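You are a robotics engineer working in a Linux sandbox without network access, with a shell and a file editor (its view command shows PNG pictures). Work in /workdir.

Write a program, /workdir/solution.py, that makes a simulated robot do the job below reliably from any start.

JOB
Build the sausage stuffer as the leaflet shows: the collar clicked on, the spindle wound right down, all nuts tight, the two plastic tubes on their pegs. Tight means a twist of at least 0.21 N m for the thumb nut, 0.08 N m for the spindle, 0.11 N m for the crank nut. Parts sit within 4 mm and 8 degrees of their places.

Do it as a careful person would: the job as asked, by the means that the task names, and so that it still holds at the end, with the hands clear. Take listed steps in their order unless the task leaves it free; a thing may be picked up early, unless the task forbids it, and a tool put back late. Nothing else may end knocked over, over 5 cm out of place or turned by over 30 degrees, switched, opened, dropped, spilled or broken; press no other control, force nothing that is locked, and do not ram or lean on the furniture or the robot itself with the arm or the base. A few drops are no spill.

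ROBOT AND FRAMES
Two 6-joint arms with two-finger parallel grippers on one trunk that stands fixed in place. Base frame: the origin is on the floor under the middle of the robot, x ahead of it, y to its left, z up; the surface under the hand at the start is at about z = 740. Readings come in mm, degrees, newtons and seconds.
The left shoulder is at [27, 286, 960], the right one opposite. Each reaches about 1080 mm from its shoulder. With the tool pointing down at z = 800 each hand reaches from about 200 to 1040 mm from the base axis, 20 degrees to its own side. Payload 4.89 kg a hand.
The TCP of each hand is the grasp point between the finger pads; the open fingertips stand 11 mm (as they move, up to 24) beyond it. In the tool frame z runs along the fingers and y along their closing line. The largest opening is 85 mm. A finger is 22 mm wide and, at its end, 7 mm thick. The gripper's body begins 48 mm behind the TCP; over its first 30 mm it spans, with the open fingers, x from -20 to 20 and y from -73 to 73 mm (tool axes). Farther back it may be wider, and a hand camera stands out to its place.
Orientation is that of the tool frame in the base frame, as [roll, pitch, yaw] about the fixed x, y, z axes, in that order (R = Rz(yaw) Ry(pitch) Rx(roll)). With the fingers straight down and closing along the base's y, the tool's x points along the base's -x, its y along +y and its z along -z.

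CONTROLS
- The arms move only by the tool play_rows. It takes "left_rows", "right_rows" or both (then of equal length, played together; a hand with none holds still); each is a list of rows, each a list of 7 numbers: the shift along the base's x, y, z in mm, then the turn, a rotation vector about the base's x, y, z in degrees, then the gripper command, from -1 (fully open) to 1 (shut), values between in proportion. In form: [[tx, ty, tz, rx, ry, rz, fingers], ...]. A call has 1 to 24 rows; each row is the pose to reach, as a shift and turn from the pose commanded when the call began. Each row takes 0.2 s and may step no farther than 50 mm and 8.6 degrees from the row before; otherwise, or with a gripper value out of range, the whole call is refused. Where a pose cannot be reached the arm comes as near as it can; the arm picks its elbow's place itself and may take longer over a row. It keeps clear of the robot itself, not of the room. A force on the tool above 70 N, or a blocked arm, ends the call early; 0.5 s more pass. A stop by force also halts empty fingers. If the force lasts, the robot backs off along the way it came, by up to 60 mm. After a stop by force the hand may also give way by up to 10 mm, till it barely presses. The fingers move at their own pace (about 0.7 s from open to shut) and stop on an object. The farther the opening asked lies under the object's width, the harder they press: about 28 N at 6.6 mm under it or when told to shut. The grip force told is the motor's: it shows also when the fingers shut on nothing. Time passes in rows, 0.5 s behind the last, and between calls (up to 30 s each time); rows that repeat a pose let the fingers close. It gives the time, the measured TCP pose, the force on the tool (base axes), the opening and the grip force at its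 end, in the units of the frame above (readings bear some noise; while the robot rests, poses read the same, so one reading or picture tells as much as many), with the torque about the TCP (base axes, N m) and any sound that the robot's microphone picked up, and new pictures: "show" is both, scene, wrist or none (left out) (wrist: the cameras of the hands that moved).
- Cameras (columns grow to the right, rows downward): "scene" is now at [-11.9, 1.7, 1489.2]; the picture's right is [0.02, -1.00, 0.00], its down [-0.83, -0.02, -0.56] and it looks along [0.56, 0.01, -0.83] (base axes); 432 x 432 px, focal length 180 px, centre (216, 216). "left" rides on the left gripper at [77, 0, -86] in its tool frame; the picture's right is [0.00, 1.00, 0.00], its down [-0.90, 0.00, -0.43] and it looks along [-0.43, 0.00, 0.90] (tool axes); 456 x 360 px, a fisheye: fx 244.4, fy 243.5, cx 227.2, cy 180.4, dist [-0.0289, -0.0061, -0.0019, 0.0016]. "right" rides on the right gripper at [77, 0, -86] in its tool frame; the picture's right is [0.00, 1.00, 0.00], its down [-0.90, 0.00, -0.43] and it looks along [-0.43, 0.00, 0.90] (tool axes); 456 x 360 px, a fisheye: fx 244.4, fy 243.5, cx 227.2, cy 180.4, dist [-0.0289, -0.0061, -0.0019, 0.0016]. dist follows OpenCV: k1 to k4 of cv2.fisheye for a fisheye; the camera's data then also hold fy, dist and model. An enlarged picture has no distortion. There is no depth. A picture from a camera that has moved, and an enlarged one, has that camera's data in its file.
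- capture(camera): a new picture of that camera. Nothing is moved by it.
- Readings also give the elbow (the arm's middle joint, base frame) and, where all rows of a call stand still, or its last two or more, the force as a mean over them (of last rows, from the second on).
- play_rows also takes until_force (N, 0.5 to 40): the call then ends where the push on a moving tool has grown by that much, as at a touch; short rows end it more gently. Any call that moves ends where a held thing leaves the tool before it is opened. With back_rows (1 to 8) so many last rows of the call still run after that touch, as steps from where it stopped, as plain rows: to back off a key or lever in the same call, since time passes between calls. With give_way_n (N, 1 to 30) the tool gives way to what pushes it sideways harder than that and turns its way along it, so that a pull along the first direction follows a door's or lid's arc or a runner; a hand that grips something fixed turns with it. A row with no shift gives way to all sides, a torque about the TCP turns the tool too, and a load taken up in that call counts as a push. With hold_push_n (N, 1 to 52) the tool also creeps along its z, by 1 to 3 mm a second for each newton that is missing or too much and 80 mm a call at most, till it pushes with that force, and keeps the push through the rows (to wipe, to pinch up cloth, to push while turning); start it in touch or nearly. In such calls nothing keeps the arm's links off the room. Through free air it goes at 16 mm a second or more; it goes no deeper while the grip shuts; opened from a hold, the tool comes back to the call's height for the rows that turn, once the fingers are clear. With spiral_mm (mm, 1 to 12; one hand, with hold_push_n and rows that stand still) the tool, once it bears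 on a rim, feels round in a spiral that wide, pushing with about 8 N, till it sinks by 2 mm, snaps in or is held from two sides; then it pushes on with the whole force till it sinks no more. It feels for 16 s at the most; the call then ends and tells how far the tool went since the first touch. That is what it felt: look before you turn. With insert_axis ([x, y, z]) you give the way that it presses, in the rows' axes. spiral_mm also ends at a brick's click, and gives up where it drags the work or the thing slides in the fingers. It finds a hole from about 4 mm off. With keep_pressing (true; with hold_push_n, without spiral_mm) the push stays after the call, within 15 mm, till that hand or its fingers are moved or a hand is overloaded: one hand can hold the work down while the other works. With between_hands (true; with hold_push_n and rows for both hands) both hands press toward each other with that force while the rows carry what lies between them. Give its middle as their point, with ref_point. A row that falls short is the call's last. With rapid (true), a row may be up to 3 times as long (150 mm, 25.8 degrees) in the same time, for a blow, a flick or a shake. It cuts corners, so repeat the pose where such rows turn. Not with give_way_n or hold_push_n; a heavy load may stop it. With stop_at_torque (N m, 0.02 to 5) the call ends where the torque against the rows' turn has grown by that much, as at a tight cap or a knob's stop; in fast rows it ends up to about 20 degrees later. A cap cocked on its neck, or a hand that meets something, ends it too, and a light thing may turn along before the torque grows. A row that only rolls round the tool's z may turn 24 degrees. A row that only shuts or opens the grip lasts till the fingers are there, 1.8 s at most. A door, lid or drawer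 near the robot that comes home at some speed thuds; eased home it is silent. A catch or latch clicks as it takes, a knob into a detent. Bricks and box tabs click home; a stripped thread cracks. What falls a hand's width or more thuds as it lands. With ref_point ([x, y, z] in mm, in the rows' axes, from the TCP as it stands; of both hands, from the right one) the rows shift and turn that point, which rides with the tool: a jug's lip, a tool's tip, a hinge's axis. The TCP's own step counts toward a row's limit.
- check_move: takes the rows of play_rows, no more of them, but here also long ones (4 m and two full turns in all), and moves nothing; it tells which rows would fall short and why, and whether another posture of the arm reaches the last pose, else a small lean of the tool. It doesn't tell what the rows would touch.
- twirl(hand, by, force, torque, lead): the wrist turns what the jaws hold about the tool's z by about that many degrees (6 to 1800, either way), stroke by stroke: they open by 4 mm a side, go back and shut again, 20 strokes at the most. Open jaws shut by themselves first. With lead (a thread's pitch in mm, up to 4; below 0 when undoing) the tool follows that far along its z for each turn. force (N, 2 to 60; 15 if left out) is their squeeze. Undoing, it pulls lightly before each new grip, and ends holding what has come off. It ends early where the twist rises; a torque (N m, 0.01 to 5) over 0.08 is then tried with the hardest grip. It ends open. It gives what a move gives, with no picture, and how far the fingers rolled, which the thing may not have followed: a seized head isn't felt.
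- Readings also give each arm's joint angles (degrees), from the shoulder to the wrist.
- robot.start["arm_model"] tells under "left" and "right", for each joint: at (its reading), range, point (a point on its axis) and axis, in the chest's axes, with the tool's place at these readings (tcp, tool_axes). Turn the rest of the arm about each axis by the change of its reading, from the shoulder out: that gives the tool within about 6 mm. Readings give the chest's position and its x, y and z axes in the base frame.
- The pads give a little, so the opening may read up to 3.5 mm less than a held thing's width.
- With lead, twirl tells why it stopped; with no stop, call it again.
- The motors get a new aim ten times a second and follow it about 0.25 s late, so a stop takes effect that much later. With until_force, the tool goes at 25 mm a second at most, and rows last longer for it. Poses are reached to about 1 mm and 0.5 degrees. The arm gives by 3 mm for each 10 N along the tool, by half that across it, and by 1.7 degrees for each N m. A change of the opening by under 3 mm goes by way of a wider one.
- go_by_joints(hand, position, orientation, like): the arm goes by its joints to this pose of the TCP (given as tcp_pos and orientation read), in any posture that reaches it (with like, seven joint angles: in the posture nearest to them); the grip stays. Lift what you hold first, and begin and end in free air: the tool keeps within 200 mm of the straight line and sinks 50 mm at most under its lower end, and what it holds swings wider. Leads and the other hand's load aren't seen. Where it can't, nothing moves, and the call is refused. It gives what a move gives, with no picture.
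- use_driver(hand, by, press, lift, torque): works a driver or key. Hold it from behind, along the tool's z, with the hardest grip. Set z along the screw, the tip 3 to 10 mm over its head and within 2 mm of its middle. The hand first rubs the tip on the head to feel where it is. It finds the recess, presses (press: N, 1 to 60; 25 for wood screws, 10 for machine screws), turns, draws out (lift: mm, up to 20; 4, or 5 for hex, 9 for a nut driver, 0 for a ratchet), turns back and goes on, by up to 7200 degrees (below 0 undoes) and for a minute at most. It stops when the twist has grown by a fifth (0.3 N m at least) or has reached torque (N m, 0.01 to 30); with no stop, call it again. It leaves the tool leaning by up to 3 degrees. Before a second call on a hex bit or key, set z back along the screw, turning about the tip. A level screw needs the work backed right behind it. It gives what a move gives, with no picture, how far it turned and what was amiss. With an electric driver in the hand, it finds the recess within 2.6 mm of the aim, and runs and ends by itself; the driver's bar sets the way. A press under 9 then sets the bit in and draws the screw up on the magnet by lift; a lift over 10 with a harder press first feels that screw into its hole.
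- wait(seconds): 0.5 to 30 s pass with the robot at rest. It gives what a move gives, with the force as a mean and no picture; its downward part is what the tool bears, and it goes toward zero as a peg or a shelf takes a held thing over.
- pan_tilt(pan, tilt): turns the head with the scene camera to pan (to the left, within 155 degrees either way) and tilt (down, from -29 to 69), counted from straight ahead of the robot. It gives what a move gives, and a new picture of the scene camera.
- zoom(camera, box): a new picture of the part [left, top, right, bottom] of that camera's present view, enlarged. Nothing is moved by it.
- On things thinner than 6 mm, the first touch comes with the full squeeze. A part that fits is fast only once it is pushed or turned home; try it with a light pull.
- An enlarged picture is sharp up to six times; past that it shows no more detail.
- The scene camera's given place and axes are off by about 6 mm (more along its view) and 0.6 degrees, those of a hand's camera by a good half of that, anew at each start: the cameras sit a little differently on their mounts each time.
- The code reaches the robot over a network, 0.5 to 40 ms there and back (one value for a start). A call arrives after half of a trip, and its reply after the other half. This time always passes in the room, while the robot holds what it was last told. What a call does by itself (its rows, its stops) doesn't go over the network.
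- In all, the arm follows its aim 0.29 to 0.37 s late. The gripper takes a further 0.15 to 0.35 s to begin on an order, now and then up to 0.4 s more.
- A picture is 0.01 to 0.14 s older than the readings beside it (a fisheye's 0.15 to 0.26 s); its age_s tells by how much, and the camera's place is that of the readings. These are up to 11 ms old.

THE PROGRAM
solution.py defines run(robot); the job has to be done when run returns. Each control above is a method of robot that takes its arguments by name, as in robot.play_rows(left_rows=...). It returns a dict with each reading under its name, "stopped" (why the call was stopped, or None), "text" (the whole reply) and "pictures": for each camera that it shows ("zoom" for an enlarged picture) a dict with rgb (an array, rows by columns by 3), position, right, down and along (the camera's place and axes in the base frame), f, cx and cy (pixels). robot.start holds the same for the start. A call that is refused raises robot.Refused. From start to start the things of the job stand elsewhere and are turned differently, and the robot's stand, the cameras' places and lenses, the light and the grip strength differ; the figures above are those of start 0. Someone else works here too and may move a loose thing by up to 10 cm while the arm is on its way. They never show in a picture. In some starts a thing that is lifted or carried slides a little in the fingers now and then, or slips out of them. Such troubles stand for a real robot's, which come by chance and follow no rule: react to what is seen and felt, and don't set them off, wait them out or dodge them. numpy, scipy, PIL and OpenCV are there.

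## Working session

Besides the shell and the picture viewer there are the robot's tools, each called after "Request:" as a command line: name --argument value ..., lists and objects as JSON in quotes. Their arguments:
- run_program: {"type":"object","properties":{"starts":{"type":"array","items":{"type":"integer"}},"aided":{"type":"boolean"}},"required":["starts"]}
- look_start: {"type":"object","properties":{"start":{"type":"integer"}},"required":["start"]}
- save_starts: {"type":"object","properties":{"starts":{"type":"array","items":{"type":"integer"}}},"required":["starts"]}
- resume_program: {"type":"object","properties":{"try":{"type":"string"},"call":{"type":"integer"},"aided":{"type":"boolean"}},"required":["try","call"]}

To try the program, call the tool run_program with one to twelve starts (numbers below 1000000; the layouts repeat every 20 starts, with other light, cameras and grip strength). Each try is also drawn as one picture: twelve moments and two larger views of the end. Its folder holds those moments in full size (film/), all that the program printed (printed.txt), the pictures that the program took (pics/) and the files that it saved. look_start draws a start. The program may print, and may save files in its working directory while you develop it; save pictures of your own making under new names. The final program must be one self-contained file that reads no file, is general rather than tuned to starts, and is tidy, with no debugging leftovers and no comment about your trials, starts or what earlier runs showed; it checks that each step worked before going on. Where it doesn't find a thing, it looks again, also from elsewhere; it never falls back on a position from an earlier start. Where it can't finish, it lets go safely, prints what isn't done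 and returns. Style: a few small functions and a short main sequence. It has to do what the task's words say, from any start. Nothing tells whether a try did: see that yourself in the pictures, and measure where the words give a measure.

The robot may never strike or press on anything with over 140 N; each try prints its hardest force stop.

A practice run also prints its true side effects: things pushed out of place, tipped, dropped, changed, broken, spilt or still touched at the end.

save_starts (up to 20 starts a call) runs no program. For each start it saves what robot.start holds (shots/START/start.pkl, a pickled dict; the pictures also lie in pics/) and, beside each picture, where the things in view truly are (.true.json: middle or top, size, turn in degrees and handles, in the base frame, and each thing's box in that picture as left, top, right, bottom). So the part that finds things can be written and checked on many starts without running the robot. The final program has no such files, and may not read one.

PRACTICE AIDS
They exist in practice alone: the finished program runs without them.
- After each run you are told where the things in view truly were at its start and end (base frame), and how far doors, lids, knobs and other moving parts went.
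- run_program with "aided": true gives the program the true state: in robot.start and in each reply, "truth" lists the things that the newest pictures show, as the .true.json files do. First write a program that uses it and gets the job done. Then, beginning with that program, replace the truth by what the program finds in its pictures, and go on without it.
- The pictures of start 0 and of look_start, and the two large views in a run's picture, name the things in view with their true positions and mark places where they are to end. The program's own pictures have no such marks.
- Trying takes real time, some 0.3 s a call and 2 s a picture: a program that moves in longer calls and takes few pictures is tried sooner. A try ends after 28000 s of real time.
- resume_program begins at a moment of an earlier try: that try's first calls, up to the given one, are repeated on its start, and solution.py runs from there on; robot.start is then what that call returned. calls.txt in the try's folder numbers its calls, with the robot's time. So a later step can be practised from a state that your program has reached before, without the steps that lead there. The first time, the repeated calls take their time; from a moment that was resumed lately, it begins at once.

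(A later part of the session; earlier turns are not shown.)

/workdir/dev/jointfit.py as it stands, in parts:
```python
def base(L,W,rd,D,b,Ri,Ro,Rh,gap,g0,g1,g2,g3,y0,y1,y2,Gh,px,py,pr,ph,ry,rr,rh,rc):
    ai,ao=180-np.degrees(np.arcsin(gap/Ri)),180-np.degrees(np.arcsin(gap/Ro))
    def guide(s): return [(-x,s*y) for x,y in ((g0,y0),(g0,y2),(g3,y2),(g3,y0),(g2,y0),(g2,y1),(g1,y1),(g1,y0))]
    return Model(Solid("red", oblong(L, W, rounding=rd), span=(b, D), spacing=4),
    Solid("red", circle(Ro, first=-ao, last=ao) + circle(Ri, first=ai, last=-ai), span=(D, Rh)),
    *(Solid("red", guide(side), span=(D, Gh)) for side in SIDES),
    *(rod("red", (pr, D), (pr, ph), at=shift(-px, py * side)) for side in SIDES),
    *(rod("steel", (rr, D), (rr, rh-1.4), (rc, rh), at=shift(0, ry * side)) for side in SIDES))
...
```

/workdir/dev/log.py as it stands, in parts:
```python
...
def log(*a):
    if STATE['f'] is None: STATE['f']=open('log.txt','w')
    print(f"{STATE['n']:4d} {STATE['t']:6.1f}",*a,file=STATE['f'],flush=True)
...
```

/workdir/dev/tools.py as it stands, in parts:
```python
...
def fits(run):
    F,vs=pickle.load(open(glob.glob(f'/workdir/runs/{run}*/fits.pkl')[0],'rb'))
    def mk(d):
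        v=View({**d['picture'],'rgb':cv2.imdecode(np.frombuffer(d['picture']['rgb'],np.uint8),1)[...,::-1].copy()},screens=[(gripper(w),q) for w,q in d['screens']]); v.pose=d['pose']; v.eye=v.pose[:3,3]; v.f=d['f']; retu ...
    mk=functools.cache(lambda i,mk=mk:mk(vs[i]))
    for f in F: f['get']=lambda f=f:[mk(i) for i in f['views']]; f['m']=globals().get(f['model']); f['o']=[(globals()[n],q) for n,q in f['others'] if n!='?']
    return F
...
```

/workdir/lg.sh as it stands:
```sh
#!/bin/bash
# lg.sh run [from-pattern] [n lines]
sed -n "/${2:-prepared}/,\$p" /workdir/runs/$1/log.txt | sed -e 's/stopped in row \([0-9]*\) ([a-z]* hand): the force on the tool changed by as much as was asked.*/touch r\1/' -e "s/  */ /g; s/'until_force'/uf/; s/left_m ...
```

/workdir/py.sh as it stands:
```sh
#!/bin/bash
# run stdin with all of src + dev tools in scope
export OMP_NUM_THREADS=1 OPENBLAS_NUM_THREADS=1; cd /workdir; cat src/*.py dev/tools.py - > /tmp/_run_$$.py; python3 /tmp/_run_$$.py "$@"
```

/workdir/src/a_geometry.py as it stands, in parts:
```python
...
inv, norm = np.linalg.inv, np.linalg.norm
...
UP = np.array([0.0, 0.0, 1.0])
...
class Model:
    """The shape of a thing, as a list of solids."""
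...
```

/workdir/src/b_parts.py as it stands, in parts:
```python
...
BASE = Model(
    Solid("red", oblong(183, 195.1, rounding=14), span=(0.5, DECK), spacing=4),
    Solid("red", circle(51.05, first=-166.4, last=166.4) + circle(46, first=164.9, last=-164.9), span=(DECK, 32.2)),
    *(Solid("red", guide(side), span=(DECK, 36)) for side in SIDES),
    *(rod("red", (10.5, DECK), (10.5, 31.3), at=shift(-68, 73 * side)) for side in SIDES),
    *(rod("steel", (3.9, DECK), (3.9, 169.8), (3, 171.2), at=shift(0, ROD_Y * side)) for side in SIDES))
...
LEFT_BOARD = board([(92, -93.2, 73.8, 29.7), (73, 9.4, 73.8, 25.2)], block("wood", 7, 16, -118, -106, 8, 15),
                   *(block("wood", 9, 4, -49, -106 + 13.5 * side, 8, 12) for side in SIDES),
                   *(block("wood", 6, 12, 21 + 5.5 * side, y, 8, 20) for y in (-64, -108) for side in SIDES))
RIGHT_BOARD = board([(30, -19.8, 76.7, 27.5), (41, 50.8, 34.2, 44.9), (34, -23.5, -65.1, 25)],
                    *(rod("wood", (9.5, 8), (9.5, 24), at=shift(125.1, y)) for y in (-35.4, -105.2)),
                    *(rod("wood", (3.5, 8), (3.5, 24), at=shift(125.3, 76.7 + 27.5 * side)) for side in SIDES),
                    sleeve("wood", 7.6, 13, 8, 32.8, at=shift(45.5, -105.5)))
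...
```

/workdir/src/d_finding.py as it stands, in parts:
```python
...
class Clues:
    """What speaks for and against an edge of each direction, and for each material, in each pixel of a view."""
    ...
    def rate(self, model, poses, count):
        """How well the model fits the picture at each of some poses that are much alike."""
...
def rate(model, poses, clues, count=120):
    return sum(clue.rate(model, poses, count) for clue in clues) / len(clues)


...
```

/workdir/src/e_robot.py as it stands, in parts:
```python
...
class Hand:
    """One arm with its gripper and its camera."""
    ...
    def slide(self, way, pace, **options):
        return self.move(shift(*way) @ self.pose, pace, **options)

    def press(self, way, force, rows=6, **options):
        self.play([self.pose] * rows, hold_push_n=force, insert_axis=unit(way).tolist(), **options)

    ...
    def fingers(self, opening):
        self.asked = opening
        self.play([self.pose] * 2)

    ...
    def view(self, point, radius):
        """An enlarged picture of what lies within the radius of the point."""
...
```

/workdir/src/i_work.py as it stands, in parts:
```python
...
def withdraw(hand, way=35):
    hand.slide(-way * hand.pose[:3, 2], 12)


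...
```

```bash
cd /workdir; for s in 3 4 5 9; do echo "== $s"; grep -E "^ *[0-9]+ +[0-9.]+ (done|FAILED|TROUBLE|NOT|place|SEARCH)|heard" runs/022_start$s/log.txt | cut -c1-130 | grep -v "final lean"; done; ./lg.sh 022_start9 "===== 0" 50 200 | grep -v "^ *[0-9]* [0-9.]* >" | tail -32
```

```text
== 3
  96  180.5 done barrel [-0.1  0.6 -0. ] tilt 0.2 88s cpu 4
 127  226.8 done steel tube [ 1.1 -0.4  1.1] tilt 2.9 46s cpu 3
 158  271.5 done fork [-0.2 -0.7 -0.2] tilt 0.3 45s cpu 4
 193  325.4 done piston [-0.7 -1.9 -0.3] tilt 0.1 54s cpu 5
 203  342.8 TROUBLE take the fingers met something on the way to it
 218  365.0 TROUBLE hover it has slipped out of the fingers
 227  380.9 SEARCH seal [ 508.6 -160.9  749.6] 130 -> [ 508.7 -159.   740.1]
== 4
  92  178.7 done barrel [-0.3  0.7  0.8] tilt 0.2 83s cpu 4
 114  213.3 place [554.4 100.9 747.5] ASIDE 15 lean 1 misfit 0.4 0.2
 132  244.6 TROUBLE take the fingers missed it
 149  269.8 SEARCH steel tube [436.8  37.2 749.3] 130 -> [468.6  13.4 764.7]
 174  312.8 TROUBLE check_host the base has been moved
 188  333.0 TROUBLE check_host the base has been moved
 202  352.9 TROUBLE check_host the base has been moved
 213  365.5 place [493.9 122.5 765.4] ASIDE 14 lean 1 misfit 0.3 0.5
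== 5
  90  171.3 done barrel [ 0.5 -0.4  0.2] tilt 0.1 77s cpu 4
 121  219.4 done steel tube [1.4 0.8 1.4] tilt 3.3 48s cpu 3
 154  263.7 done fork [ 0.5  0.2 -0.1] tilt 0.3 44s cpu 3
 188  315.3 done piston [ 0.5 -0.9  0.8] tilt 0.3 52s cpu 4
 201  337.2 TROUBLE hover it has slipped out of the fingers
 211  354.4 SEARCH seal [442.4 308.2 749.5] 130 -> [438.  307.8 753.1]
 224  379.9 TROUBLE hover there is no room to put it down
 226  381.7 TROUBLE hover there is no room to put it down
 228  383.6 TROUBLE hover there is no room to put it down
 230  385.5 TROUBLE hover there is no room to put it down
 232  387.4 TROUBLE hover there is no room to put it down
 234  389.2 TROUBLE hover there is no room to put it down
 236  391.0 TROUBLE hover there is no room to put it down
 236  391.0 FAILED seal plate [-27.9 381.6 -20.4] tilt 13.1 7s cpu 2
 238  392.8 TROUBLE hover there is no room to put it down
 240  394.6 TROUBLE hover there is no room to put it down
 242  396.4 TROUBLE hover there is no room to put it down
 244  397.8 TROUBLE hover there is no room to put it down
 244  397.8 FAILED collar [-193.2  236.   -53.2] tilt 3.0 7s cpu 100
 246  401.5 TROUBLE hover there is no room to put it down
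 248  406.4 TROUBLE hover it has slipped out of the fingers
 285  504.4 done spacer [-0.3  0.1  0.3] tilt 0.1 107s cpu 8
 298  534.1 NOT COLOURED
 320  583.2 done spacer [0.6 0.6 0.3] tilt 0.1 79s cpu 3
 354  656.7 done bridge [-0.2  0.1  0.7] tilt 0.3 74s cpu 4
 387  725.2 done washer [-0.7  0.2 -0.3] tilt 3.7 68s cpu 3
 422  798.3 done washer [0.4 1.  0.1] tilt 4.0 73s cpu 2
 467 1044.0 done thumb nut [-0.1 -0.1  0.1] tilt 1.5 246s cpu 3
 512 1288.2 done thumb nut [0.8 0.  0.2] tilt 1.6 244s cpu 4
== 9
  90  166.6 done barrel [ 0.7 -0.5  1. ] tilt 0.2 76s cpu 3
 105  189.3     10r [  -8.  -149.9  -21.7   -0.2   -0.2   -5.6] l  -> [427.    7.8 851.3] F [-0.9 -0.9  0.2] w 10.7 0.1 STOP stopp
 105  189.3 TROUBLE hover it has slipped out of the fingers
 114  201.8 SEARCH steel tube [476.4   5.6 748.7] 130 -> [450.2  22.9 757.4]
 144  266.9 done steel tube [ 2.4 -1.2  2.1] tilt 3.8 100s cpu 9
 175  311.7 done fork [0.1 0.5 0.6] tilt 0.3 45s cpu 3
 206  370.1 done piston [-0.2 -0.4  1.3] tilt 0.2 58s cpu 4
 216  385.9 TROUBLE take it has been moved
 231  408.1 SEARCH seal [404.7 415.  748.7] 130 -> [429.1 472.9 740.7]
 244  441.1 TROUBLE hover there is no room to put it down
 246  444.9 TROUBLE hover there is no room to put it down
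 248  448.7 TROUBLE hover there is no room to put it down
 250  452.5 TROUBLE hover there is no room to put it down
 252  456.2 TROUBLE hover there is no room to put it down
 254  460.0 TROUBLE hover there is no room to put it down
 256  463.6 TROUBLE hover there is no room to put it down
 256  463.6 FAILED seal plate [-62.1 357.  -19. ] tilt 8.8 15s cpu 2
 258  467.3 TROUBLE hover there is no room to put it down
 260  470.9 TROUBLE hover there is no room to put it down
 262  474.6 TROUBLE hover there is no room to put it down
 264  478.2 TROUBLE hover there is no room to put it down
 264  478.2 FAILED collar [-187.4  244.1  -44.7] tilt 3.9 15s cpu 2
 266  481.7 TROUBLE hover there is no room to put it down
 268  485.5 TROUBLE hover there is no room to put it down
 270  489.1 TROUBLE hover there is no room to put it down
 272  492.8 TROUBLE hover there is no room to put it down
 272  492.8 FAILED spacer [ 113.4 -249.5   -8. ] tilt 0.2 15s cpu 1
 274  496.2 TROUBLE hover there is no room to put it down
 276  499.6 TROUBLE hover there is no room to put it down
 278  503.0 TROUBLE hover there is no room to put it down
 280  506.7 TROUBLE hover there is no room to put it down
 280  506.7 FAILED spacer [ 116.4 -156.9   -7.3] tilt 0.2 14s cpu 1
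 282  510.4 TROUBLE hover there is no room to put it down
 284  514.1 TROUBLE hover there is no room to put it down
 290  529.2 place [628.9 325.8 747.5] ASIDE 12 lean 2 misfit 0.3 0.1
 322  617.0 FAILED bridge [-0.  0.  0.] tilt 0.0 110s cpu 4
 337  647.5 SEARCH bridge [560.7 -17.4 748.7] 130 -> [549.8 -25.6 756.9]
 352  684.4 SEARCH bridge [ 534.3 -304.5  748.7] 300 -> [552.6 -97.5 736.7]
 360  720.2 TROUBLE approach there is no room to grip it
 377  756.0 place [ 440.6 -194.2  746.7] ASIDE 10 lean 1 misfit 0.4 0.2
 419  856.2 TROUBLE take the fingers missed it
 431  886.2 TROUBLE take the fingers met something on the way to it
 433  890.4 FAILED washer [ -2.4   0.2 -26.4] tilt 62.1 273s cpu 29
 470  978.6 SEARCH washer [555.3 -91.2 748.7] 130 -> [ 447.4 -198.5  753.8]
 485 1013.8 SEARCH washer [ 534.3 -304.5  748.7] 300 -> [ 516.3 -472.2  735.7]
 493 1039.8 TROUBLE approach there is no room to grip it
 511 1091.7 place [624.8 213.2 747.5] ASIDE 15 lean 0 misfit 0.3 0.3
 524 1124.1 TROUBLE approach there is no room to grip it
 532 1143.4 TROUBLE approach there is no room to grip it
 532 1143.4 FAILED washer [  -3.8 -359.3 -148.7] tilt 67.4 253s cpu 25
 572 1383.0 done thumb nut [-0.3  0.2  0.1] tilt 1.3 240s cpu 4
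 69 136.6 fit#24 take BARREL sup 0.72 moved [-0.2 0. -0.1 -0.1 0.2 -0. ] at [639.8 179.4 748.1] tilt 0.2
 69 136.6 fit#25 take BARREL sup 0.60 moved [-0.1 0.1 -0.1 0. 0.1 0. ] at [639.9 179.4 748.1] tilt 0.1
 70 139.3 8r [ 1.7 -0.7 -35.2 0. -0.3 0.2] l {uf: 4.0} -> [598.1 166.2 829. ] F [ 0.4 0.4 -0.5] w 17.1 0.1 
 71 140.9 2r [0. 0. 0. 0. 0. 0.] l -> [598. 166.2 829. ] F [-0.2 -0.4 1. ] w 4.0 32.9 
 72 142.4 4r [ 0. 0. 30. 0. 0. 0.] l -> [599.1 165.3 858.9] F [-0.1 0.3 -3. ] w 4.0 32.5 
 73 142.4 fit#26 check_load BARREL sup 0.61 moved [-0.9 -0.9 0.3 0.4 -0.2 0.9] at [640.4 177.5 777.7] tilt 0.5
 75 146.9 17r [ -81.2 -191.1 11.2 0.4 -0.3 -5.9] l -> [517.1 -25.3 870.4] F [ 0.8 0.8 -4.2] w 4.0 32.8 
 76 146.9 fit#27 check_host BASE sup 0.61 moved [ 0.2 0.5 0. -0. 0. -0.1] at [560.9 -16.9 738.7] tilt 0.0
 77 146.9 fit#28 check_load BARREL sup 0.66 moved [ 0.1 -0.4 0.4 0.3 -0. 1.2] at [560.2 -17.4 789.4] tilt 0.4
 78 148.4 2r [ 1. -1.5 -13.1 0.3 0.2 1.4] l -> [518.1 -26.9 856.7] F [ 0.5 -0.3 -4.2] w 4.0 33.1 
 78 148.4 place [560.7 -17.4 754.7] final lean 1 misfit 0.2 0.2
 79 150.3 6r [ 0. 0. -8.3 0. 0. 0. ] l {uf: 4.0} -> [518.4 -26.9 848.4] F [-0.8 0.7 -3.8] w 4.0 33.3 
 80 151.3 2r [ 0. 0. -7.5 0. 0. 0. ] l {uf: 4.0} -> [518.5 -26.8 841.1] F [ 0.6 -0.4 -3.8] w 4.0 33.4 
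 81 153.1 6r [ 0. 0. -7.7 0. 0. 0. ] l {uf: 4.0} -> [518.4 -26.7 837.3] F [ 0.2 -0.5 -1.6] w 4.0 33.7 STOP touch r6
 81 153.1 fed to 1.5
 82 154.9 6r [0. 0. 0. 0. 0. 0.] l {push: 10, } -> [518.4 -26.5 837.2] F [-1.4 2.1 6.2] w 4.0 33.4 
 83 157.0 2r [0. 0. 0. 0. 0. 0.] l -> [518.4 -26.6 837.2] F [ 0.5 0.4 -0.4] w 10.5 0.0 
 84 158.2 3r [-0.4 -0.2 35. 0. 0. 0. ] l -> [518.4 -26.7 868.3] F [ 0.6 -0.4 0.8] w 10.5 0.0 
 86 162.4 17r [-11.5 8.5 111.4 -15.2 -18.8 79.5] l -> [506.4 -18. 979.4] F [-0.2 0.4 -0.9] w 39.8 0.0 
 89 166.6 17r [ 39.5 42.3 0.3 -0.3 -0.5 -90.2] l -> [546.7 24.3 980. ] F [ 0.4 0. -0.3] w 39.8 0.0 
 90 166.6 fit#29 measure BARREL sup 0.60 moved [ 0.7 -0.6 1. -0.2 -0.1 0.7] at [561.4 -18. 755.7] tilt 0.2
 90 166.6 fit#30 measure BARREL sup 0.59 moved [ 0.7 -0.6 -3. -0.2 -0.1 0.7] at [561.4 -18. 755.7] tilt 0.2
 90 166.6 fit#31 measure BARREL sup 0.59 moved [ 0.7 -0.6 -7. -0.2 -0.1 0.6] at [561.4 -18. 755.7] tilt 0.2
 90 166.6 done barrel [ 0.7 -0.5 1. ] tilt 0.2 76s cpu 3
 90 166.6 ===== 1 steel tube
 92 171.9 19r [-134.6 113.5 -50.6 0.1 0.1 95.6] l -> [411.8 137.4 929.2] F [ 0.9 0.5 -0.3] w 39.8 0.2 
 95 176.3 18r [ 23.7 31. 0.2 0.4 0.1 -90. ] l -> [435.7 168.1 929.2] F [-1. 0.8 -1.1] w 39.8 0.0 
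 96 176.3 fit#32 measure STEEL_TUBE sup 0.62 moved [-0.7 -0.4 -3.4 0.3 0.8 0.3] at [480.8 142.4 764.9] tilt 89.2
 98 181.5 17r [ -4.1 -27.6 -110.8 15.7 19.4 82.1] l -> [432. 141.1 818.7] F [ 0.4 -0.2 -0.3] w 33.9 0.0 
 98 181.5 grip cost 0.0 lean 1 open 34 back 35 room 12 left
 99 181.5 fit#33 take STEEL_TUBE sup 0.79 moved [-0.4 0. -0. 0. -0.4 -0.3] at [480.4 142.5 764.9] tilt 89.6
 99 181.5 fit#34 take STEEL_TUBE sup 0.50 moved [-0.1 0.1 -0.1 0. 0.2 -0. ] at [480.7 142.5 764.8] tilt 89.0
```

```bash
cd /workdir; for s in 3 5 15 2 14 9; do echo "== $s"; ./lg.sh 022_start$s "===== 4" 110 200 | grep -v "^ *[0-9]* [0-9.]* >" | awk '/grip cost/{p=1} p' | awk '/no room to put/{print; exit} {print}' | grep -E "grip cost|uf|2r \[0. 0. 0|check_load|TROUB|NOT|place" | awk '/check_load/{c++; if(c>3) next} !/check_load/{c=0} {print}' | cut -c1-170 | head -24; done
```

```text
== 3
 201 339.9 grip cost 0.0 lean 0 open 41 back 35 room 12 left
 203 342.8 8r [ -0.2 -0.7 -35.1 -0.4 -0.2 0.3] l {uf: 4.0} -> [ 511. -162.7 763.5] F [ 1. 0. -0.4] w 40.0 0.0 STOP touch r8
 203 342.8 TROUBLE take the fingers met something on the way to it
 204 344.6 2r [0. 0. 0. 0. 0. 0.] l -> [ 511. -162.8 763.7] F [0. 0.2 0.2] w 42.6 0.1 
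 213 359.2 grip cost 1.5 lean 0 open 41 back 35 room 12 left
 215 362.0 9r [ -0.4 0. -33.5 0.1 0.2 -0.1] l {uf: 4.0} -> [ 508.7 -162. 763.9] F [ 1.1 -0.5 0.7] w 40.6 0.0 
 216 363.4 2r [0. 0. 0. 0. 0. 0.] l -> [ 508.8 -162. 763.9] F [0.2 0.7 0.5] w 57.5 0.1 
 218 365.0 fit#65 check_load SEAL sup 0.11 moved [-0.1 -0.3 0.7 -0.2 -1.8 -0. ] at [ 508.7 -161.2 769. ] tilt 1.5
 218 365.0 fit#66 check_load SEAL sup 0.09 moved [ 0.3 0.6 0. -0.5 -0.2 -0.6] at [ 516.6 -161.1 772. ] tilt 9.9
 218 365.0 fit#67 check_load SEAL sup 0.11 moved [ 0.1 -0. 0.4 0.6 -2.1 0.2] at [ 512.5 -161.3 771.3] tilt 1.9
 218 365.0 TROUBLE hover it has slipped out of the fingers
== 5
 196 331.7 grip cost 0.0 lean 11 open 41 back 35 room 12 left
 198 334.3 8r [ 7.1 0.4 -34.9 0. -0.3 0.4] l {uf: 4.0} -> [436.8 306.2 776.3] F [-0.3 0. 2.4] w 40.1 0.1 
 199 335.7 2r [0. 0. 0. 0. 0. 0.] l -> [436.8 306.4 775.4] F [ 0.8 -0.6 0.2] w 57.8 0.0 
 201 337.2 fit#62 check_load SEAL sup 0.10 moved [ 0.6 -0.1 0.2 0.2 1.2 -0. ] at [442.2 307.6 782.4] tilt 10.1
 201 337.2 fit#63 check_load SEAL sup 0.06 moved [ 0.2 0.1 0.2 -0.3 1.9 -0.4] at [445.4 314.9 785.9] tilt 17.4
 201 337.2 fit#64 check_load SEAL sup 0.07 moved [ 0.6 -0.7 0.5 0. 1.8 -0. ] at [444.3 310.7 784.7] tilt 9.6
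 201 337.2 TROUBLE hover it has slipped out of the fingers
 219 369.7 grip cost 0.0 lean 11 open 41 back 35 room 12 left
 221 372.6 9r [ 6.8 2.5 -33.5 -0.1 -0.5 0.3] l {uf: 4.0} -> [434.5 307.3 775.9] F [ 0.5 -1.5 2.7] w 41.0 0.5 
 222 378.4 2r [0. 0. 0. 0. 0. 0.] l -> [433.9 307.3 775.1] F [-0.3 -0.3 0. ] w 58.5 0.0 
 224 379.9 fit#94 check_load SEAL sup 0.81 moved [ 0.7 -0.2 -2.7 0.5 -1.4 0.1] at [437.6 307.1 784.3] tilt 13.4
 224 379.9 TROUBLE hover there is no room to put it down
== 15
 223 387.1 grip cost 0.0 lean 13 open 41 back 35 room 12 left
 225 390.0 9r [ 7.5 -0.2 -33.5 -0. 0.3 0.1] l {uf: 4.0} -> [374.7 203.2 771.9] F [0. 0. 0.6] w 40.6 0.1 
 226 395.9 2r [0. 0. 0. 0. 0. 0.] l -> [374.7 203.2 771.9] F [ 0.5 -0.3 -0.1] w 58.0 0.0 
 228 397.5 fit#122 check_load SEAL sup 0.80 moved [ 0.5 -0. -2.1 -0.2 3. 0.1] at [379. 204.2 781.5] tilt 12.5
 228 397.5 TROUBLE hover there is no room to put it down
== 2
 217 381.8 grip cost 7.5 lean 4 open 22 back 35 room 12 left
 219 384.7 9r [ -0.9 1.5 -35. -0.2 -0. -0.5] l {uf: 4.0} -> [331.7 350.2 781.9] F [0.2 0.3 0.6] w 23.0 0.0 
 220 386.1 2r [0. 0. 0. 0. 0. 0.] l -> [331.7 350.2 781.6] F [ 0.3 0. -0.3] w 8.6 31.6 
 222 387.7 fit#68 check_load SEAL sup 0.73 moved [-0.1 0.6 -0.9 1.1 -0.8 2.3] at [324.8 317.3 782.8] tilt 15.1
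 225 391.4 fit#69 check_load SEAL sup 0.76 moved [-0.1 0.1 0.1 0.2 0.1 0.4] at [589.8 212.2 769.1] tilt 0.4
 227 394.5 place [590.3 213.2 747.6] ASIDE 10 lean 16 misfit 0.5 0.4
 228 397.1 6r [ 0. 0. -8.3 0. 0. 0. ] l {uf: 4.0} -> [594. 249.9 776.5] F [ 0.1 -0.9 0.9] w 8.6 32.3 
 229 399.0 3r [ 0. 0. -3.8 0. 0. 0. ] l {uf: 4.0} -> [594.4 249.9 776. ] F [-0.6 -1.2 0.5] w 8.6 31.8 STOP touch r3
 230 401.2 2r [0. 0. 0. 0. 0. 0.] l -> [594.3 249.9 776.1] F [ 0.5 -0.3 0.1] w 15.6 0.2 
 239 422.6 grip cost 0.0 lean 0 open 41 back 35 room 12 left
 241 427.2 9r [ -1.1 -0.2 -35.8 -0.4 0. -0.3] l {uf: 4.0} -> [589.2 213.2 770.8] F [1.3 1. 0. ] w 40.4 0.0 
 242 429.4 2r [0. 0. 0. 0. 0. 0.] l -> [589.2 213.2 770.7] F [0.5 0.2 0.3] w 57.7 0.0 
 244 431.7 fit#73 check_load SEAL sup 0.74 moved [ 0.1 0.2 -2.7 0.1 0.1 -0. ] at [590.1 214.6 779.9] tilt 0.2
 244 431.7 TROUBLE hover there is no room to put it down
== 14
 212 380.8 grip cost 0.0 lean 13 open 41 back 35 room 12 left
 214 383.4 8r [ 5.9 -5.9 -34.6 -0. -0.2 -0.4] l {uf: 4.0} -> [370.5 229.5 771.2] F [-0.3 -0.1 0.7] w 40.0 0.0 
 215 389.3 2r [0. 0. 0. 0. 0. 0.] l -> [370.4 229.5 771.2] F [-0.4 -0.6 0.3] w 58.0 0.1 
 217 399.7 fit#70 check_load SEAL sup 0.37 moved [-0.1 -0.5 1.7 -0.4 2.5 0.1] at [373.2 226.1 776.8] tilt 10.1
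 217 399.7 fit#71 check_load SEAL sup 0.12 moved [-0.1 0.1 0.2 -0.4 2.7 -0.4] at [379.1 222.3 782.1] tilt 19.9
 217 399.7 fit#72 check_load SEAL sup 0.33 moved [ 2.2 -0.1 -0.5 0.1 -1. -0. ] at [374.1 226. 781.1] tilt 13.7
 217 399.7 TROUBLE hover there is no room to put it down
== 9
 215 385.9 grip cost 0.0 lean 6 open 41 back 35 room 12 left
 216 385.9 TROUBLE take it has been moved
 239 427.6 grip cost 0.0 lean 0 open 41 back 35 room 12 left
 241 432.1 9r [ -0.2 -0.3 -35.5 -0.1 -0.3 -0.1] l {uf: 4.0} -> [428.9 473. 762.7] F [-0.5 -0.2 0.4] w 40.9 0.1 
 242 438.8 2r [0. 0. 0. 0. 0. 0.] l -> [429. 473. 762.6] F [ 0.6 -0.2 -0.3] w 57.8 0.1 
 244 441.1 fit#72 check_load SEAL sup 0.83 moved [-0.3 0.3 -1.6 0.2 -1.6 0. ] at [427.8 473.4 772.3] tilt 1.4
 244 441.1 TROUBLE hover there is no room to put it down
```

```bash
cd /workdir; ./lg.sh 022_start4 "===== 1" 230 200 | grep -v "^ *[0-9]* [0-9.]* >" | grep -E "grip cost|uf|2r \[0. 0. 0|fit#|TROUB|NOT|place|SEARCH" | awk '/check_load/{c++; if(c>2) next} !/check_load/{c=0} {print}' | cut -c1-170 | head -48; ./lg.sh 022_start15 "===== 3" 30 200 | grep -E "fit#|TROUB|SEARCH"| cut -c1-170
```

```text
 100 194.6 fit#32 measure CRANK sup 0.64 moved [ 0.3 0.8 -0.2 0.4 0. -0.1] at [ 353.9 -124.1 740.3] tilt 0.4
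 102 198.4 grip cost 0.0 lean 0 open 41 back 35 room 12 right
 103 198.4 fit#33 take CRANK sup 0.78 moved [-0.4 -0. -0.1 0. 0.1 -0.1] at [ 353.6 -124.1 740.3] tilt 0.4
 103 198.4 fit#34 take CRANK sup 0.58 moved [-0.2 -0.1 0.1 -0.1 0.2 0.1] at [ 353.7 -124.2 740.4] tilt 0.5
 104 201.0 8r [ 1.4 -1.1 -34. -0.2 0.4 0.1] r {uf: 4.0} -> [ 355.7 -125.5 768.4] F [ 0. 0.9 -0.2] w 40.8 0.1 
 105 203.2 2r [0. 0. 0. 0. 0. 0.] r -> [ 355.7 -125.5 768.4] F [ 0.1 0.4 -0.1] w 26.4 33.9 
 107 204.6 fit#35 check_load CRANK sup 0.64 moved [-0.4 0. 0.7 -0.5 -0.7 -1.3] at [ 354.4 -126.2 768.5] tilt 0.6
 110 209.6 fit#36 check_load CRANK sup 0.72 moved [-0.2 -0.2 0.2 -0.2 -0.1 -0.1] at [551.7 100.1 769.7] tilt 0.2
 114 213.3 place [554.4 100.9 747.5] ASIDE 15 lean 1 misfit 0.4 0.2
 115 215.1 6r [ 0. 0. -9. 0. 0. 0.] r {uf: 4.0} -> [555.6 101.8 776.3] F [ 0. -0.2 2. ] w 26.4 32.8 
 116 216.4 2r [ 0. 0. -2.4 0. 0. 0. ] r {uf: 4.0} -> [555.3 101.7 776.3] F [0. 0.1 0.2] w 26.4 34.0 STOP touch r2
 117 217.9 2r [0. 0. 0. 0. 0. 0.] r -> [554.2 102. 776.3] F [ 0. -0.4 0.4] w 33.5 0.0 
 121 225.6 2r [0. 0. 0. 0. 0. 0.] r -> [ 398.2 -518. 1089.7] F [ 0.2 -0.2 0.1] w 33.5 0.0 
 127 234.9 fit#37 measure STEEL_TUBE sup 0.56 moved [-0.2 -0. -1.8 0.6 -0.3 0.2] at [436.8 37.2 764.9] tilt 89.0
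 129 240.3 grip cost 0.0 lean 1 open 34 back 35 room 12 left
 130 240.3 fit#38 take STEEL_TUBE sup 0.21 moved [ 0.1 -0. 0. -0. 0.1 -0. ] at [436.8 37.2 764.9] tilt 89.0
 130 240.3 fit#39 take STEEL_TUBE sup 0.41 moved [ 0. -0. 0. 0.1 -0. -0. ] at [436.8 37.2 764.9] tilt 89.0
 131 243.0 9r [ -0.7 -0.3 -34.8 0. 0.4 -0.1] l {uf: 4.0} -> [386.8 37. 783.5] F [-0.1 0.3 0.7] w 33.8 0.2 
 132 244.6 2r [0. 0. 0. 0. 0. 0.] l -> [386.8 37. 783.5] F [-0.7 0.5 0.3] w 11.1 0.2 
 132 244.6 TROUBLE take the fingers missed it
 133 246.0 2r [0. 0. 0. 0. 0. 0.] l -> [386.8 37. 783.5] F [ 0.2 -0.3 1. ] w 27.1 0.0 
 140 256.6 fit#40 measure STEEL_TUBE sup 0.10 moved [ 1.3 0.3 -2.8 0.1 0.4 -0.2] at [438.1 37.5 762.1] tilt 88.7
 140 256.6 fit#41 measure STEEL_TUBE sup 0.12 moved [ 0. 0.4 0.6 0.2 0.9 -0.2] at [449.7 32.2 774.2] tilt 95.5
 149 269.8 fit#42 find STEEL_TUBE sup 0.67 moved [ 0.4 0. -0.4 0. 0.4 0.9] at [468.6 13.4 764.7] tilt 95.1
 149 269.8 SEARCH steel tube [436.8 37.2 749.3] 130 -> [468.6 13.4 764.7]
 155 282.9 fit#43 measure STEEL_TUBE sup 0.63 moved [-0.1 -0.1 0.1 -0.4 -0.1 -0.1] at [468.5 13.3 764.8] tilt 95.4
 157 288.6 grip cost 1.5 lean 15 open 27 back 35 room 3 left
 158 288.6 fit#44 take STEEL_TUBE sup 0.82 moved [ 0.2 0. 0. -0. -0.1 -0. ] at [468.6 13.3 764.8] tilt 95.5
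 158 288.6 fit#45 take STEEL_TUBE sup 0.60 moved [ 0.1 0.1 0.2 -0.2 0.2 -0. ] at [468.5 13.4 765. ] tilt 95.6
 159 291.3 9r [ 10.1 -0.9 -36.1 -0.3 0.2 0.1] l {uf: 4.0} -> [456.9 64.6 776.2] F [-0.6 -0.3 2.7] w 27.7 0.1 
 160 292.7 2r [0. 0. 0. 0. 0. 0.] l -> [456.8 64.5 776.3] F [-0.8 0. 4.2] w 20.0 25.6 
 162 294.2 fit#46 check_load STEEL_TUBE sup 0.63 moved [-0.2 -0.2 -0. 0. -0.4 0.1] at [469.8 13. 796. ] tilt 96.2
 165 299.5 fit#47 check_host BARREL sup 0.00 moved [0. 0. 0. 0. 0. 0.] at [ 529.5 -129.3 756.1] tilt 0.2
 174 312.8 fit#48 follow_base BASE sup 0.65 moved [-0. -0.2 0. -0. -0. -0.4] at [ 530.2 -130.2 738.8] tilt 0.0
 174 312.8 TROUBLE check_host the base has been moved
 176 316.2 fit#49 check_load STEEL_TUBE sup 0.51 moved [-0. 0.2 -1.9 0. -4.1 -0.1] at [ 477.1 -149.5 1105.6] tilt 112.5
 179 319.8 fit#50 check_host BARREL sup 0.00 moved [0. 0. 0. 0. 0. 0.] at [ 529.9 -129.5 755.6] tilt 0.2
 188 333.0 fit#51 follow_base BASE sup 0.65 moved [-0.3 -0.1 0. -0. -0. -0.4] at [ 530.1 -130.3 738.8] tilt 0.0
 188 333.0 TROUBLE check_host the base has been moved
 190 336.1 fit#52 check_load STEEL_TUBE sup 0.50 moved [ 0.2 0.1 -0.3 0. -0. -0.1] at [ 477.4 -151.7 1106.2] tilt 112.7
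 193 339.7 fit#53 check_host BARREL sup 0.00 moved [0. 0. 0. 0. 0. 0.] at [ 529.8 -129.6 755.7] tilt 0.2
 202 352.9 fit#54 follow_base BASE sup 0.65 moved [ 0.1 -0. 0. -0. -0. 0.1] at [ 530. -130. 738.9] tilt 0.1
 202 352.9 TROUBLE check_host the base has been moved
 204 355.9 fit#55 check_load STEEL_TUBE sup 0.54 moved [-0. -0.1 -0.3 0. -0.5 -0.1] at [ 476.5 -150.2 1106.9] tilt 112.8
 207 359.9 fit#56 check_load STEEL_TUBE sup 0.53 moved [ 0.5 -0.3 -1.6 -0. -0.8 0.2] at [490.2 119.5 791. ] tilt 96.3
 213 365.5 place [493.9 122.5 765.4] ASIDE 14 lean 1 misfit 0.3 0.5
 214 367.3 6r [ 0. 0. -8. 0. 0. 0.] l {uf: 4.0} -> [443.9 121.5 781.2] F [ 0.2 -0.5 0.4] w 20.0 24.8 
 215 368.8 3r [ 0. 0. -4.5 0. 0. 0. ] l {uf: 4.0} -> [443.7 121.2 778.2] F [ 0.2 -0.5 0.1] w 19.8 25.0 STOP touch r3
 162 288.2 fit#105 measure PISTON sup 0.63 moved [ 0.6 -0.3 -1.6 -0.2 0.2 0.9] at [647. 220.1 747.5] tilt 0.1
 165 292.3 fit#106 take PISTON sup 0.08 moved [ 0. 0. -0. -0. -0. -0.] at [647. 220.1 747.5] tilt 0.1
 165 292.3 TROUBLE take it has been moved
 173 304.5 fit#107 measure PISTON sup 0.05 moved [ 1.9 -3. 4.2 -3.4 -1.5 -3.2] at [648.9 217.1 751.7] tilt 3.8
 173 304.5 fit#108 measure PISTON sup 0.15 moved [-0.5 0.1 -1.1 1.4 -0.8 -4.2] at [650.7 175.5 759.7] tilt 33.2
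 182 318.1 fit#109 find PISTON sup 0.68 moved [ 0.2 -0.2 0.6 -0.1 0.1 -1.2] at [651.7 170.4 747.5] tilt 0.1
 182 318.1 SEARCH piston [647. 220.1 749.5] 130 -> [651.7 170.4 747.5]
 188 329.5 fit#110 measure PISTON sup 0.63 moved [-0.2 0.1 0.3 0.1 0.1 0.9] at [651.5 170.5 747.7] tilt 0.0
```

```bash
cd /workdir; ./lg.sh 022_start15 "===== 7" 900 200 | grep -v "^ *[0-9]* [0-9.]* >" | grep -E "=====|grip cost|measure|TROUB|NOT|ASIDE|SEARCH|heard|done|FAIL" | awk '/measure/{c++; if(c>1) next} !/measure/{c=0} {print}' | cut -c1-150 | head -70; cat runs/022_*/log.txt | grep -E "fit#[0-9]+ take" | awk 'NR%2==1{print $5,$7}' | sort | awk '{a[$1]=a[$1]" "$2} END{for(k in a) print k,a[k]}'
```

```text
 250 436.8 ===== 7 spacer
 252 440.6 TROUBLE hover there is no room to put it down
 254 444.5 TROUBLE hover there is no room to put it down
 264 465.5 place [641.6 113.4 746.9] ASIDE 10 lean 3 misfit 0.5 0.0
 275 491.4 fit#138 measure SPACER sup 0.69 moved [ 1.4 -1.9 0.3 -0.3 -0.1 0.5] at [ 660.1 -300.3 748.3] tilt 0.0
 277 498.1 grip cost 0.0 lean 0 open 30 back 35 room 12 right
 297 575.1 FAILED spacer [0. 0. 0.] tilt 0.0 138s cpu 4
 297 575.1 ===== 8 spacer
 303 587.2 fit#144 measure SPACER sup 0.10 moved [-0.6 -1.1 2.7 -1.5 0.6 0.4] at [ 656.3 -413.6 748. ] tilt 11.7
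 312 605.8 SEARCH spacer [ 656.9 -412.5 749.5] 130 -> [ 659.6 -355.3 748.2]
 318 620.5 fit#147 measure SPACER sup 0.71 moved [ 0.4 -0.1 0.3 0.1 0. 0.4] at [ 660. -355.4 748.6] tilt 0.0
 320 627.7 grip cost 0.0 lean 0 open 30 back 35 room 12 right
 325 637.0 NOT COLOURED
 347 695.9 fit#153 measure SPACER sup 0.70 moved [-1. -1. 0.5 -0.1 0. -0.1] at [ 566.4 -214.1 756. ] tilt 0.1
 347 695.9 done spacer [-1. -1. 0.5] tilt 0.1 121s cpu 6
 347 695.9 ===== 9 bridge
 353 708.0 fit#156 measure SPACER sup 0.72 moved [ 0.2 -0.5 0.8 0. 0. -0.1] at [569.6 -65.7 756.3] tilt 0.0
 355 715.7 TROUBLE approach there is no room to grip it
 361 727.2 fit#159 measure BLACK_TUBE sup 0.55 moved [-0.8 -1.4 1.2 0.2 0.3 0.4] at [ 659.8 -510.4 748.4] tilt 0.1
 363 734.0 grip cost 0.0 lean 0 open 24 back 35 room 12 right
 372 751.9 place [ 428.7 -401.2 747.5] ASIDE 12 lean 0 misfit 0.4 0.1
 382 772.0 fit#164 measure BRIDGE sup 0.63 moved [-0.7 -0.9 0.1 -1.2 -0.3 0.1] at [ 516.2 -583.9 740.3] tilt 0.6
 384 779.2 grip cost 0.0 lean 1 open 44 back 35 room 8 right
 407 828.1 fit#170 measure SPACER sup 0.88 moved [-0.9 -0.4 3.6 0. -0.1 -0. ] at [568.4 -65.5 759.1] tilt 0.1
 409 835.6 TROUBLE approach there is no room to grip it
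 415 848.7 fit#173 measure SPACER sup 0.90 moved [-1.1 -0.7 4.2 0. -0.1 -0.1] at [568.2 -65.9 759.7] tilt 0.2
 417 856.3 TROUBLE approach there is no room to grip it
 417 856.3 FAILED bridge [0. 0. 0.] tilt 0.0 160s cpu 6
 417 856.3 ===== 10 washer
 423 869.9 fit#176 measure BRIDGE sup 0.57 moved [-0.2 -0.2 0.8 -0.1 -1.2 -0.1] at [ 568.2 -139.3 881.5] tilt 1.2
 425 877.8 TROUBLE approach there is no room to grip it
 431 890.6 fit#179 measure WASHER sup 0.59 moved [ 0.8 -0.7 -0.1 -0.4 -0.1 0.3] at [ 515.1 -355.3 756.9] tilt 2.3
 433 897.4 grip cost 1.5 lean 2 open 35 back 35 room 12 right
 436 904.6 TROUBLE take the fingers missed it
 444 921.7 fit#182 measure BRIDGE sup 0.60 moved [-0.3 -0.2 0.7 0. -0.1 0.1] at [ 568.1 -139.4 881.4] tilt 0.1
 446 930.7 TROUBLE approach there is no room to grip it
 452 943.5 fit#185 measure WASHER sup 0.55 moved [-0. -0.1 -0.6 -3.2 3.9 0.3] at [ 514.9 -355.4 756.3] tilt 5.2
 454 950.6 grip cost 3.0 lean 5 open 28 back 35 room 12 right
 457 957.5 2r [0. 0. 0. 0. 0. 0.] r -> [ 516.4 -355.6 781.6] F [-1.3 -0.2 1.2] w 11.7 0.0 STOP stopped in row 2 (right hand): the held thing left the 
 457 957.5 TROUBLE take the fingers missed it
 459 962.7 FAILED washer [ -52.5 -235.1 -135.3] tilt 5.4 106s cpu 7
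 459 962.7 ===== 11 washer
 465 975.2 fit#188 measure BRIDGE sup 0.63 moved [-0.2 -0.4 0.3 0. -0.1 0.1] at [ 568.2 -139.5 881. ] tilt 0.1
 467 985.4 TROUBLE approach there is no room to grip it
 473 997.5 fit#191 measure CRANK_NUT sup 0.63 moved [ 0.6 0.2 0.6 5.1 -2.5 1.8] at [ 538.3 -404.2 749.3] tilt 1.8
 475 1004.9 grip cost 0.0 lean 2 open 40 back 35 room 8 right
 486 1026.8 place [ 439.1 -479.4 747.5] ASIDE 11 lean 1 misfit 0.4 0.1
 496 1047.8 fit#196 measure WASHER sup 0.22 moved [ 2.9 -1.9 -1.3 10.6 -10. -2.1] at [ 518.1 -357.5 755.7] tilt 12.7
 498 1056.6 grip cost 3.5 lean 33 open 35 back 35 room 8 right
 501 1063.7 TROUBLE take the fingers missed it
 509 1081.7 fit#200 measure BRIDGE sup 0.62 moved [-0.2 -0.4 0.5 0. 0. 0.1] at [ 568.2 -139.6 881.2] tilt 0.0
 511 1090.0 TROUBLE approach there is no room to grip it
 517 1102.1 fit#203 measure WASHER sup 0.59 moved [ 1. -0.3 -0.4 -3.1 2.9 0. ] at [ 514.9 -299.9 756.8] tilt 2.1
 519 1110.7 grip cost 1.5 lean 2 open 35 back 35 room 12 right
 522 1117.8 TROUBLE take the fingers missed it
 524 1122.7 FAILED washer [ -51.1 -150.6 -137.7] tilt 33.2 160s cpu 9
 524 1122.7 ===== 12 thumb nut
 530 1134.6 fit#206 measure BRIDGE sup 0.60 moved [-0.5 -0.4 0.7 0. -0. 0.1] at [ 567.9 -139.5 881.4] tilt 0.0
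 532 1142.2 TROUBLE approach there is no room to grip it
 538 1154.7 fit#209 measure CRANK sup 0.63 moved [ 1.1 1.2 -0.1 -0.4 0.9 0.1] at [ 420.4 -308.4 748.7] tilt 0.7
 540 1163.7 grip cost 6.0 lean 1 open 32 back 35 room 12 right
 550 1182.8 place [ 473.6 -333.8 747.5] ASIDE 15 lean 2 misfit 0.4 0.1
 559 1202.1 fit#214 measure THUMB_NUT sup 0.60 moved [ 0.1 -0.2 0.6 -5.3 5.2 1.3] at [ 403.1 -268. 749.3] tilt 1.9
 562 1213.0 grip cost 0.0 lean 2 open 43 back 35 room 12 right
 573 1235.8 1r [ 0.5 0.7 -1.1 0. 0. 0. ] r -> [568.7 -63.8 945.6] F [-0.2 -0.4 -1. ] w 30.0 32.8 heard: thud
 599 1547.9 fit#220 measure BRIDGE sup 0.58 moved [-0.5 -0.4 0.8 -0.3 -0.4 -0. ] at [ 567.9 -139.5 881.5] tilt 0.5
 601 1555.5 TROUBLE approach there is no room to grip it
 607 1568.7 fit#223 measure BRIDGE sup 0.60 moved [-0.3 -0.3 0.1 -0.2 -0.3 0. ] at [ 568.1 -139.4 880.8] tilt 0.4
 609 1576.2 TROUBLE approach there is no room to grip it
 609 1576.2 FAILED thumb nut [0. 0. 0.] tilt 0.0 454s cpu 63
WASHER  0.35 0.40 0.60 0.61 0.62 0.63 0.65 0.66 0.80 0.81 0.81 0.84
PLATE  0.83 0.85
PISTON  0.08 0.57 0.59 0.59 0.59 0.61 0.61 0.76 0.79
CRANK  0.58 0.58 0.73 0.76 0.77 0.78 0.80
BRIDGE  0.59 0.66 0.72 0.78
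CRANK_NUT  0.58 0.83
THUMB_NUT  0.55 0.58 0.62 0.64 0.76 0.77 0.79 0.87 0.88
STEEL_TUBE  0.41 0.50 0.52 0.56 0.56 0.60 0.60 0.64 0.79 0.81
COLLAR  0.91
WHITE_TUBE  0.52 0.76
SPINDLE  0.43 0.43 0.44 0.53 0.58
SEAL  0.64 0.72 0.73 0.76 0.77 0.78 0.81 0.84 0.93 0.96
SPACER  0.62 0.66 0.70 0.76 0.77 0.83
BARREL  0.51 0.54 0.60 0.60 0.60 0.61 0.63 0.72
FORK  0.62 0.65 0.66 0.69 0.70 0.71 0.72 0.83 0.84
BLACK_TUBE  0.52 0.85
```

```bash
cd /workdir
cat > dev/x2.py <<'EOF'
def run(robot):
    h=Hand(robot,'left'); h.asked=17.6
    def tell(tag):
        r=robot.robot.capture(camera='left') if hasattr(robot,'robot') else robot.capture(camera='left')
        log(tag,h.pose[:3,3],[(t['name'],t.get('middle')) for t in r['truth'] if any(k in t['name'] for k in('collar','piston','plate'))])
        return r
    r=tell('start'); log([t for t in r['truth'] if 'collar' in t['name']])
    def pull(tag):
        h.slide(8*UP,3); robot.wait(seconds=2); tell(tag); h.slide(-9*UP,1.5,until_force=4)
    h.slide(-7*UP,1,until_force=4); tell('touch'); pull('pull after touch')
    h.press(-UP,15,10); tell('15N'); pull('pull after 15')
    h.fingers(34); h.slide(3*UP,3); h.fingers(17.6); h.press(-UP,25,10); tell('25N'); pull('pull after 25')
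    h.fingers(34); z=h.pose[2,3]; withdraw(h,14); h.fingers(19); h.slide(-14*UP,3,until_force=4)
    h.press(-UP,30,10); h.press(-UP,52,15); tell('52N'); h.slide(3*UP,3); h.fingers(34); h.slide((z+1-h.pose[2,3])*UP,2,until_force=4); h.fingers(17.6); pull('pull after 52')
    h.fingers(34); withdraw(h,60); h.view(np.array([663,-137,805.]),40)
EOF
python3 dev.py extra=dev/x2.py first=6 resume=022_start1
```

```text
resume at call 295
1741 lines
```

Request:
resume_program --try "022_start1" --call 318 --aided true

```text
start 1: the program ran to its end; ended at 528 s after 0 calls; force stops 0; side effects: none; picture: runs/023_start1/film.png
truly, at the start (base frame, mm): stuffer base middle [664.0, -137.0, 825.0], turned -87.0 degrees; stuffer barrel middle [722.0, 66.0, 790.0], turned -87.0 degrees; steel tube middle [535.0, 26.0, 766.0], turned -87.0 degrees; locking fork middle [644.0, 52.0, 777.0], turned -87.0 degrees; piston middle [728.0, 216.0, 794.0], turned -87.0 degrees; piston seal middle [512.0, 227.0, 760.0], turned 85.0 degrees; seal plate middle [624.0, 211.0, 765.0], turned -87.0 degrees; stuffer bridge middle [685.0, -370.0, 765.0], turned -90.0 degrees; spacer middle [760.0, -300.0, 810.0], turned -90.0 degrees; washer middle [615.0, -300.0, 757.0], turned -90.0 degrees; white tube middle [761.0, -410.0, 790.0], turned 40.0 degrees; spacer middle [760.0, -355.0, 810.0], turned -90.0 degrees; washer middle [615.0, -355.0, 757.0], turned -90.0 degrees; black tube middle [729.0, -495.0, 790.0], turned -13.0 degrees; crank middle [837.0, -529.0, 763.0], turned 100.0 degrees; stem collar middle [476.0, 86.0, 755.0], turned -15.0 degrees
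truly, at the end (base frame, mm): stuffer base middle [664.0, -137.0, 825.0], turned -87.0 degrees; stuffer barrel middle [651.0, -138.0, 798.0], turned -88.0 degrees; steel tube middle [570.0, -141.0, 773.0], turned -89.0 degrees; locking fork middle [607.0, -140.0, 785.0], turned -87.0 degrees; piston middle [663.0, -138.0, 806.0], turned 179.0 degrees; piston seal middle [667.0, -136.0, 798.0], turned 79.0 degrees; seal plate middle [624.0, 211.0, 765.0], turned -87.0 degrees; stuffer bridge middle [685.0, -370.0, 765.0], turned -90.0 degrees; spacer middle [760.0, -300.0, 810.0], turned -90.0 degrees; washer middle [615.0, -300.0, 757.0], turned -90.0 degrees; white tube middle [761.0, -410.0, 790.0], turned 40.0 degrees; spacer middle [760.0, -355.0, 810.0], turned -90.0 degrees; washer middle [615.0, -355.0, 757.0], turned -90.0 degrees; black tube middle [729.0, -495.0, 790.0], turned -13.0 degrees; crank middle [837.0, -529.0, 763.0], turned 100.0 degrees; stem collar middle [476.0, 86.0, 755.0], turned -15.0 degrees
CRASH AttributeError("'function' object has no attribute 'capture'") [('run', 1735), ('run', 1613), ('tell', 1610)]
t 0 cpu 1
```

```bash
cd /workdir; ./py.sh <<'EOF'
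import resource
for run in ('022_start1','022_start15','022_start2','022_start14'):
    F=fits(run); S=pickle.load(open(f'runs/{run}/snaps.pkl','rb'))[0]['state']; base=S['poses'][0]
    out=[]; last=None
    for k,f in enumerate(F):
        if f['caller']=='measure' and f['support']>.28 and f['views']!=last:
            last=f['views']
            if norm((f['pose']-base)[:2,3])<110: continue
            vs=f['get'](); white=S['hands'][1 if f['pose'][1,3]>base[1,3] else -1][1]
            grounds=[(m,p) for m,p in f['o'] if m in (BASE,LEFT_BOARD,RIGHT_BOARD)]
            shapes=[(m,p) for m,p in f['o'] if m not in (BASE,LEFT_BOARD,RIGHT_BOARD)]+[(Model(*BASE.solids[1:]),grounds[0][1])]
            cl=[Clues(v,white,grounds,shapes) for v in vs]
            out.append(f"{f['model'][:7]} {f['support']:.2f}/{rate(f['m'],f['pose'][None],cl)[0]:.2f}")
    print(run,' | '.join(out)); fits.cache_clear()
EOF
```

```text
022_start1 BARREL 0.67/0.98 | STEEL_T 0.29/0.36 | STEEL_T 0.60/0.56 | FORK 0.73/1.37 | FORK 0.69/0.05 | PISTON 0.63/1.67 | PISTON 0.63/1.69 | SEAL 0.90/3.11 | SPACER 0.69/0.55 | SPACER 0.71/0.35 | SPACER 0.70/0.67 | SPACER 0.72/0.75 | BLACK_T 0.55/1.55 | BRIDGE 0.63/2.18 | SPACER 0.88/0.24 | SPACER 0.90/0.24 | WASHER 0.59/1.40 | WASHER 0.55/1.54 | CRANK_N 0.63/1.12 | WASHER 0.65/0.70 | WASHER 0.59/1.45 | CRANK 0.63/1.82 | THUMB_N 0.60/1.16 | WHITE_T 0.53/0.96 | THUMB_N 0.64/1.09 | SPINDLE 0.38/0.64
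022_start15 BARREL 0.67/1.07 | STEEL_T 0.29/0.33 | FORK 0.73/1.26 | PISTON 0.63/1.73 | PISTON 0.63/1.71 | SEAL 0.90/3.08 | SPACER 0.69/0.54 | SPACER 0.71/0.35 | BLACK_T 0.55/1.59 | BRIDGE 0.63/2.23 | WASHER 0.59/1.38 | WASHER 0.55/1.50 | CRANK_N 0.63/1.09 | WASHER 0.65/0.75 | WASHER 0.59/1.39 | CRANK 0.63/1.81 | THUMB_N 0.60/1.17 | WHITE_T 0.53/1.02 | THUMB_N 0.64/1.13 | SPINDLE 0.38/0.70
022_start2 BARREL 0.53/0.91 | STEEL_T 0.60/1.34 | FORK 0.77/1.27 | PISTON 0.60/1.72 | PISTON 0.61/1.73 | SEAL 0.70/2.97 | SEAL 0.92/3.22
022_start14 BARREL 0.59/0.95 | STEEL_T 0.39/0.70 | FORK 0.52/1.13 | PISTON 0.53/1.58 | SEAL 0.66/2.96
```

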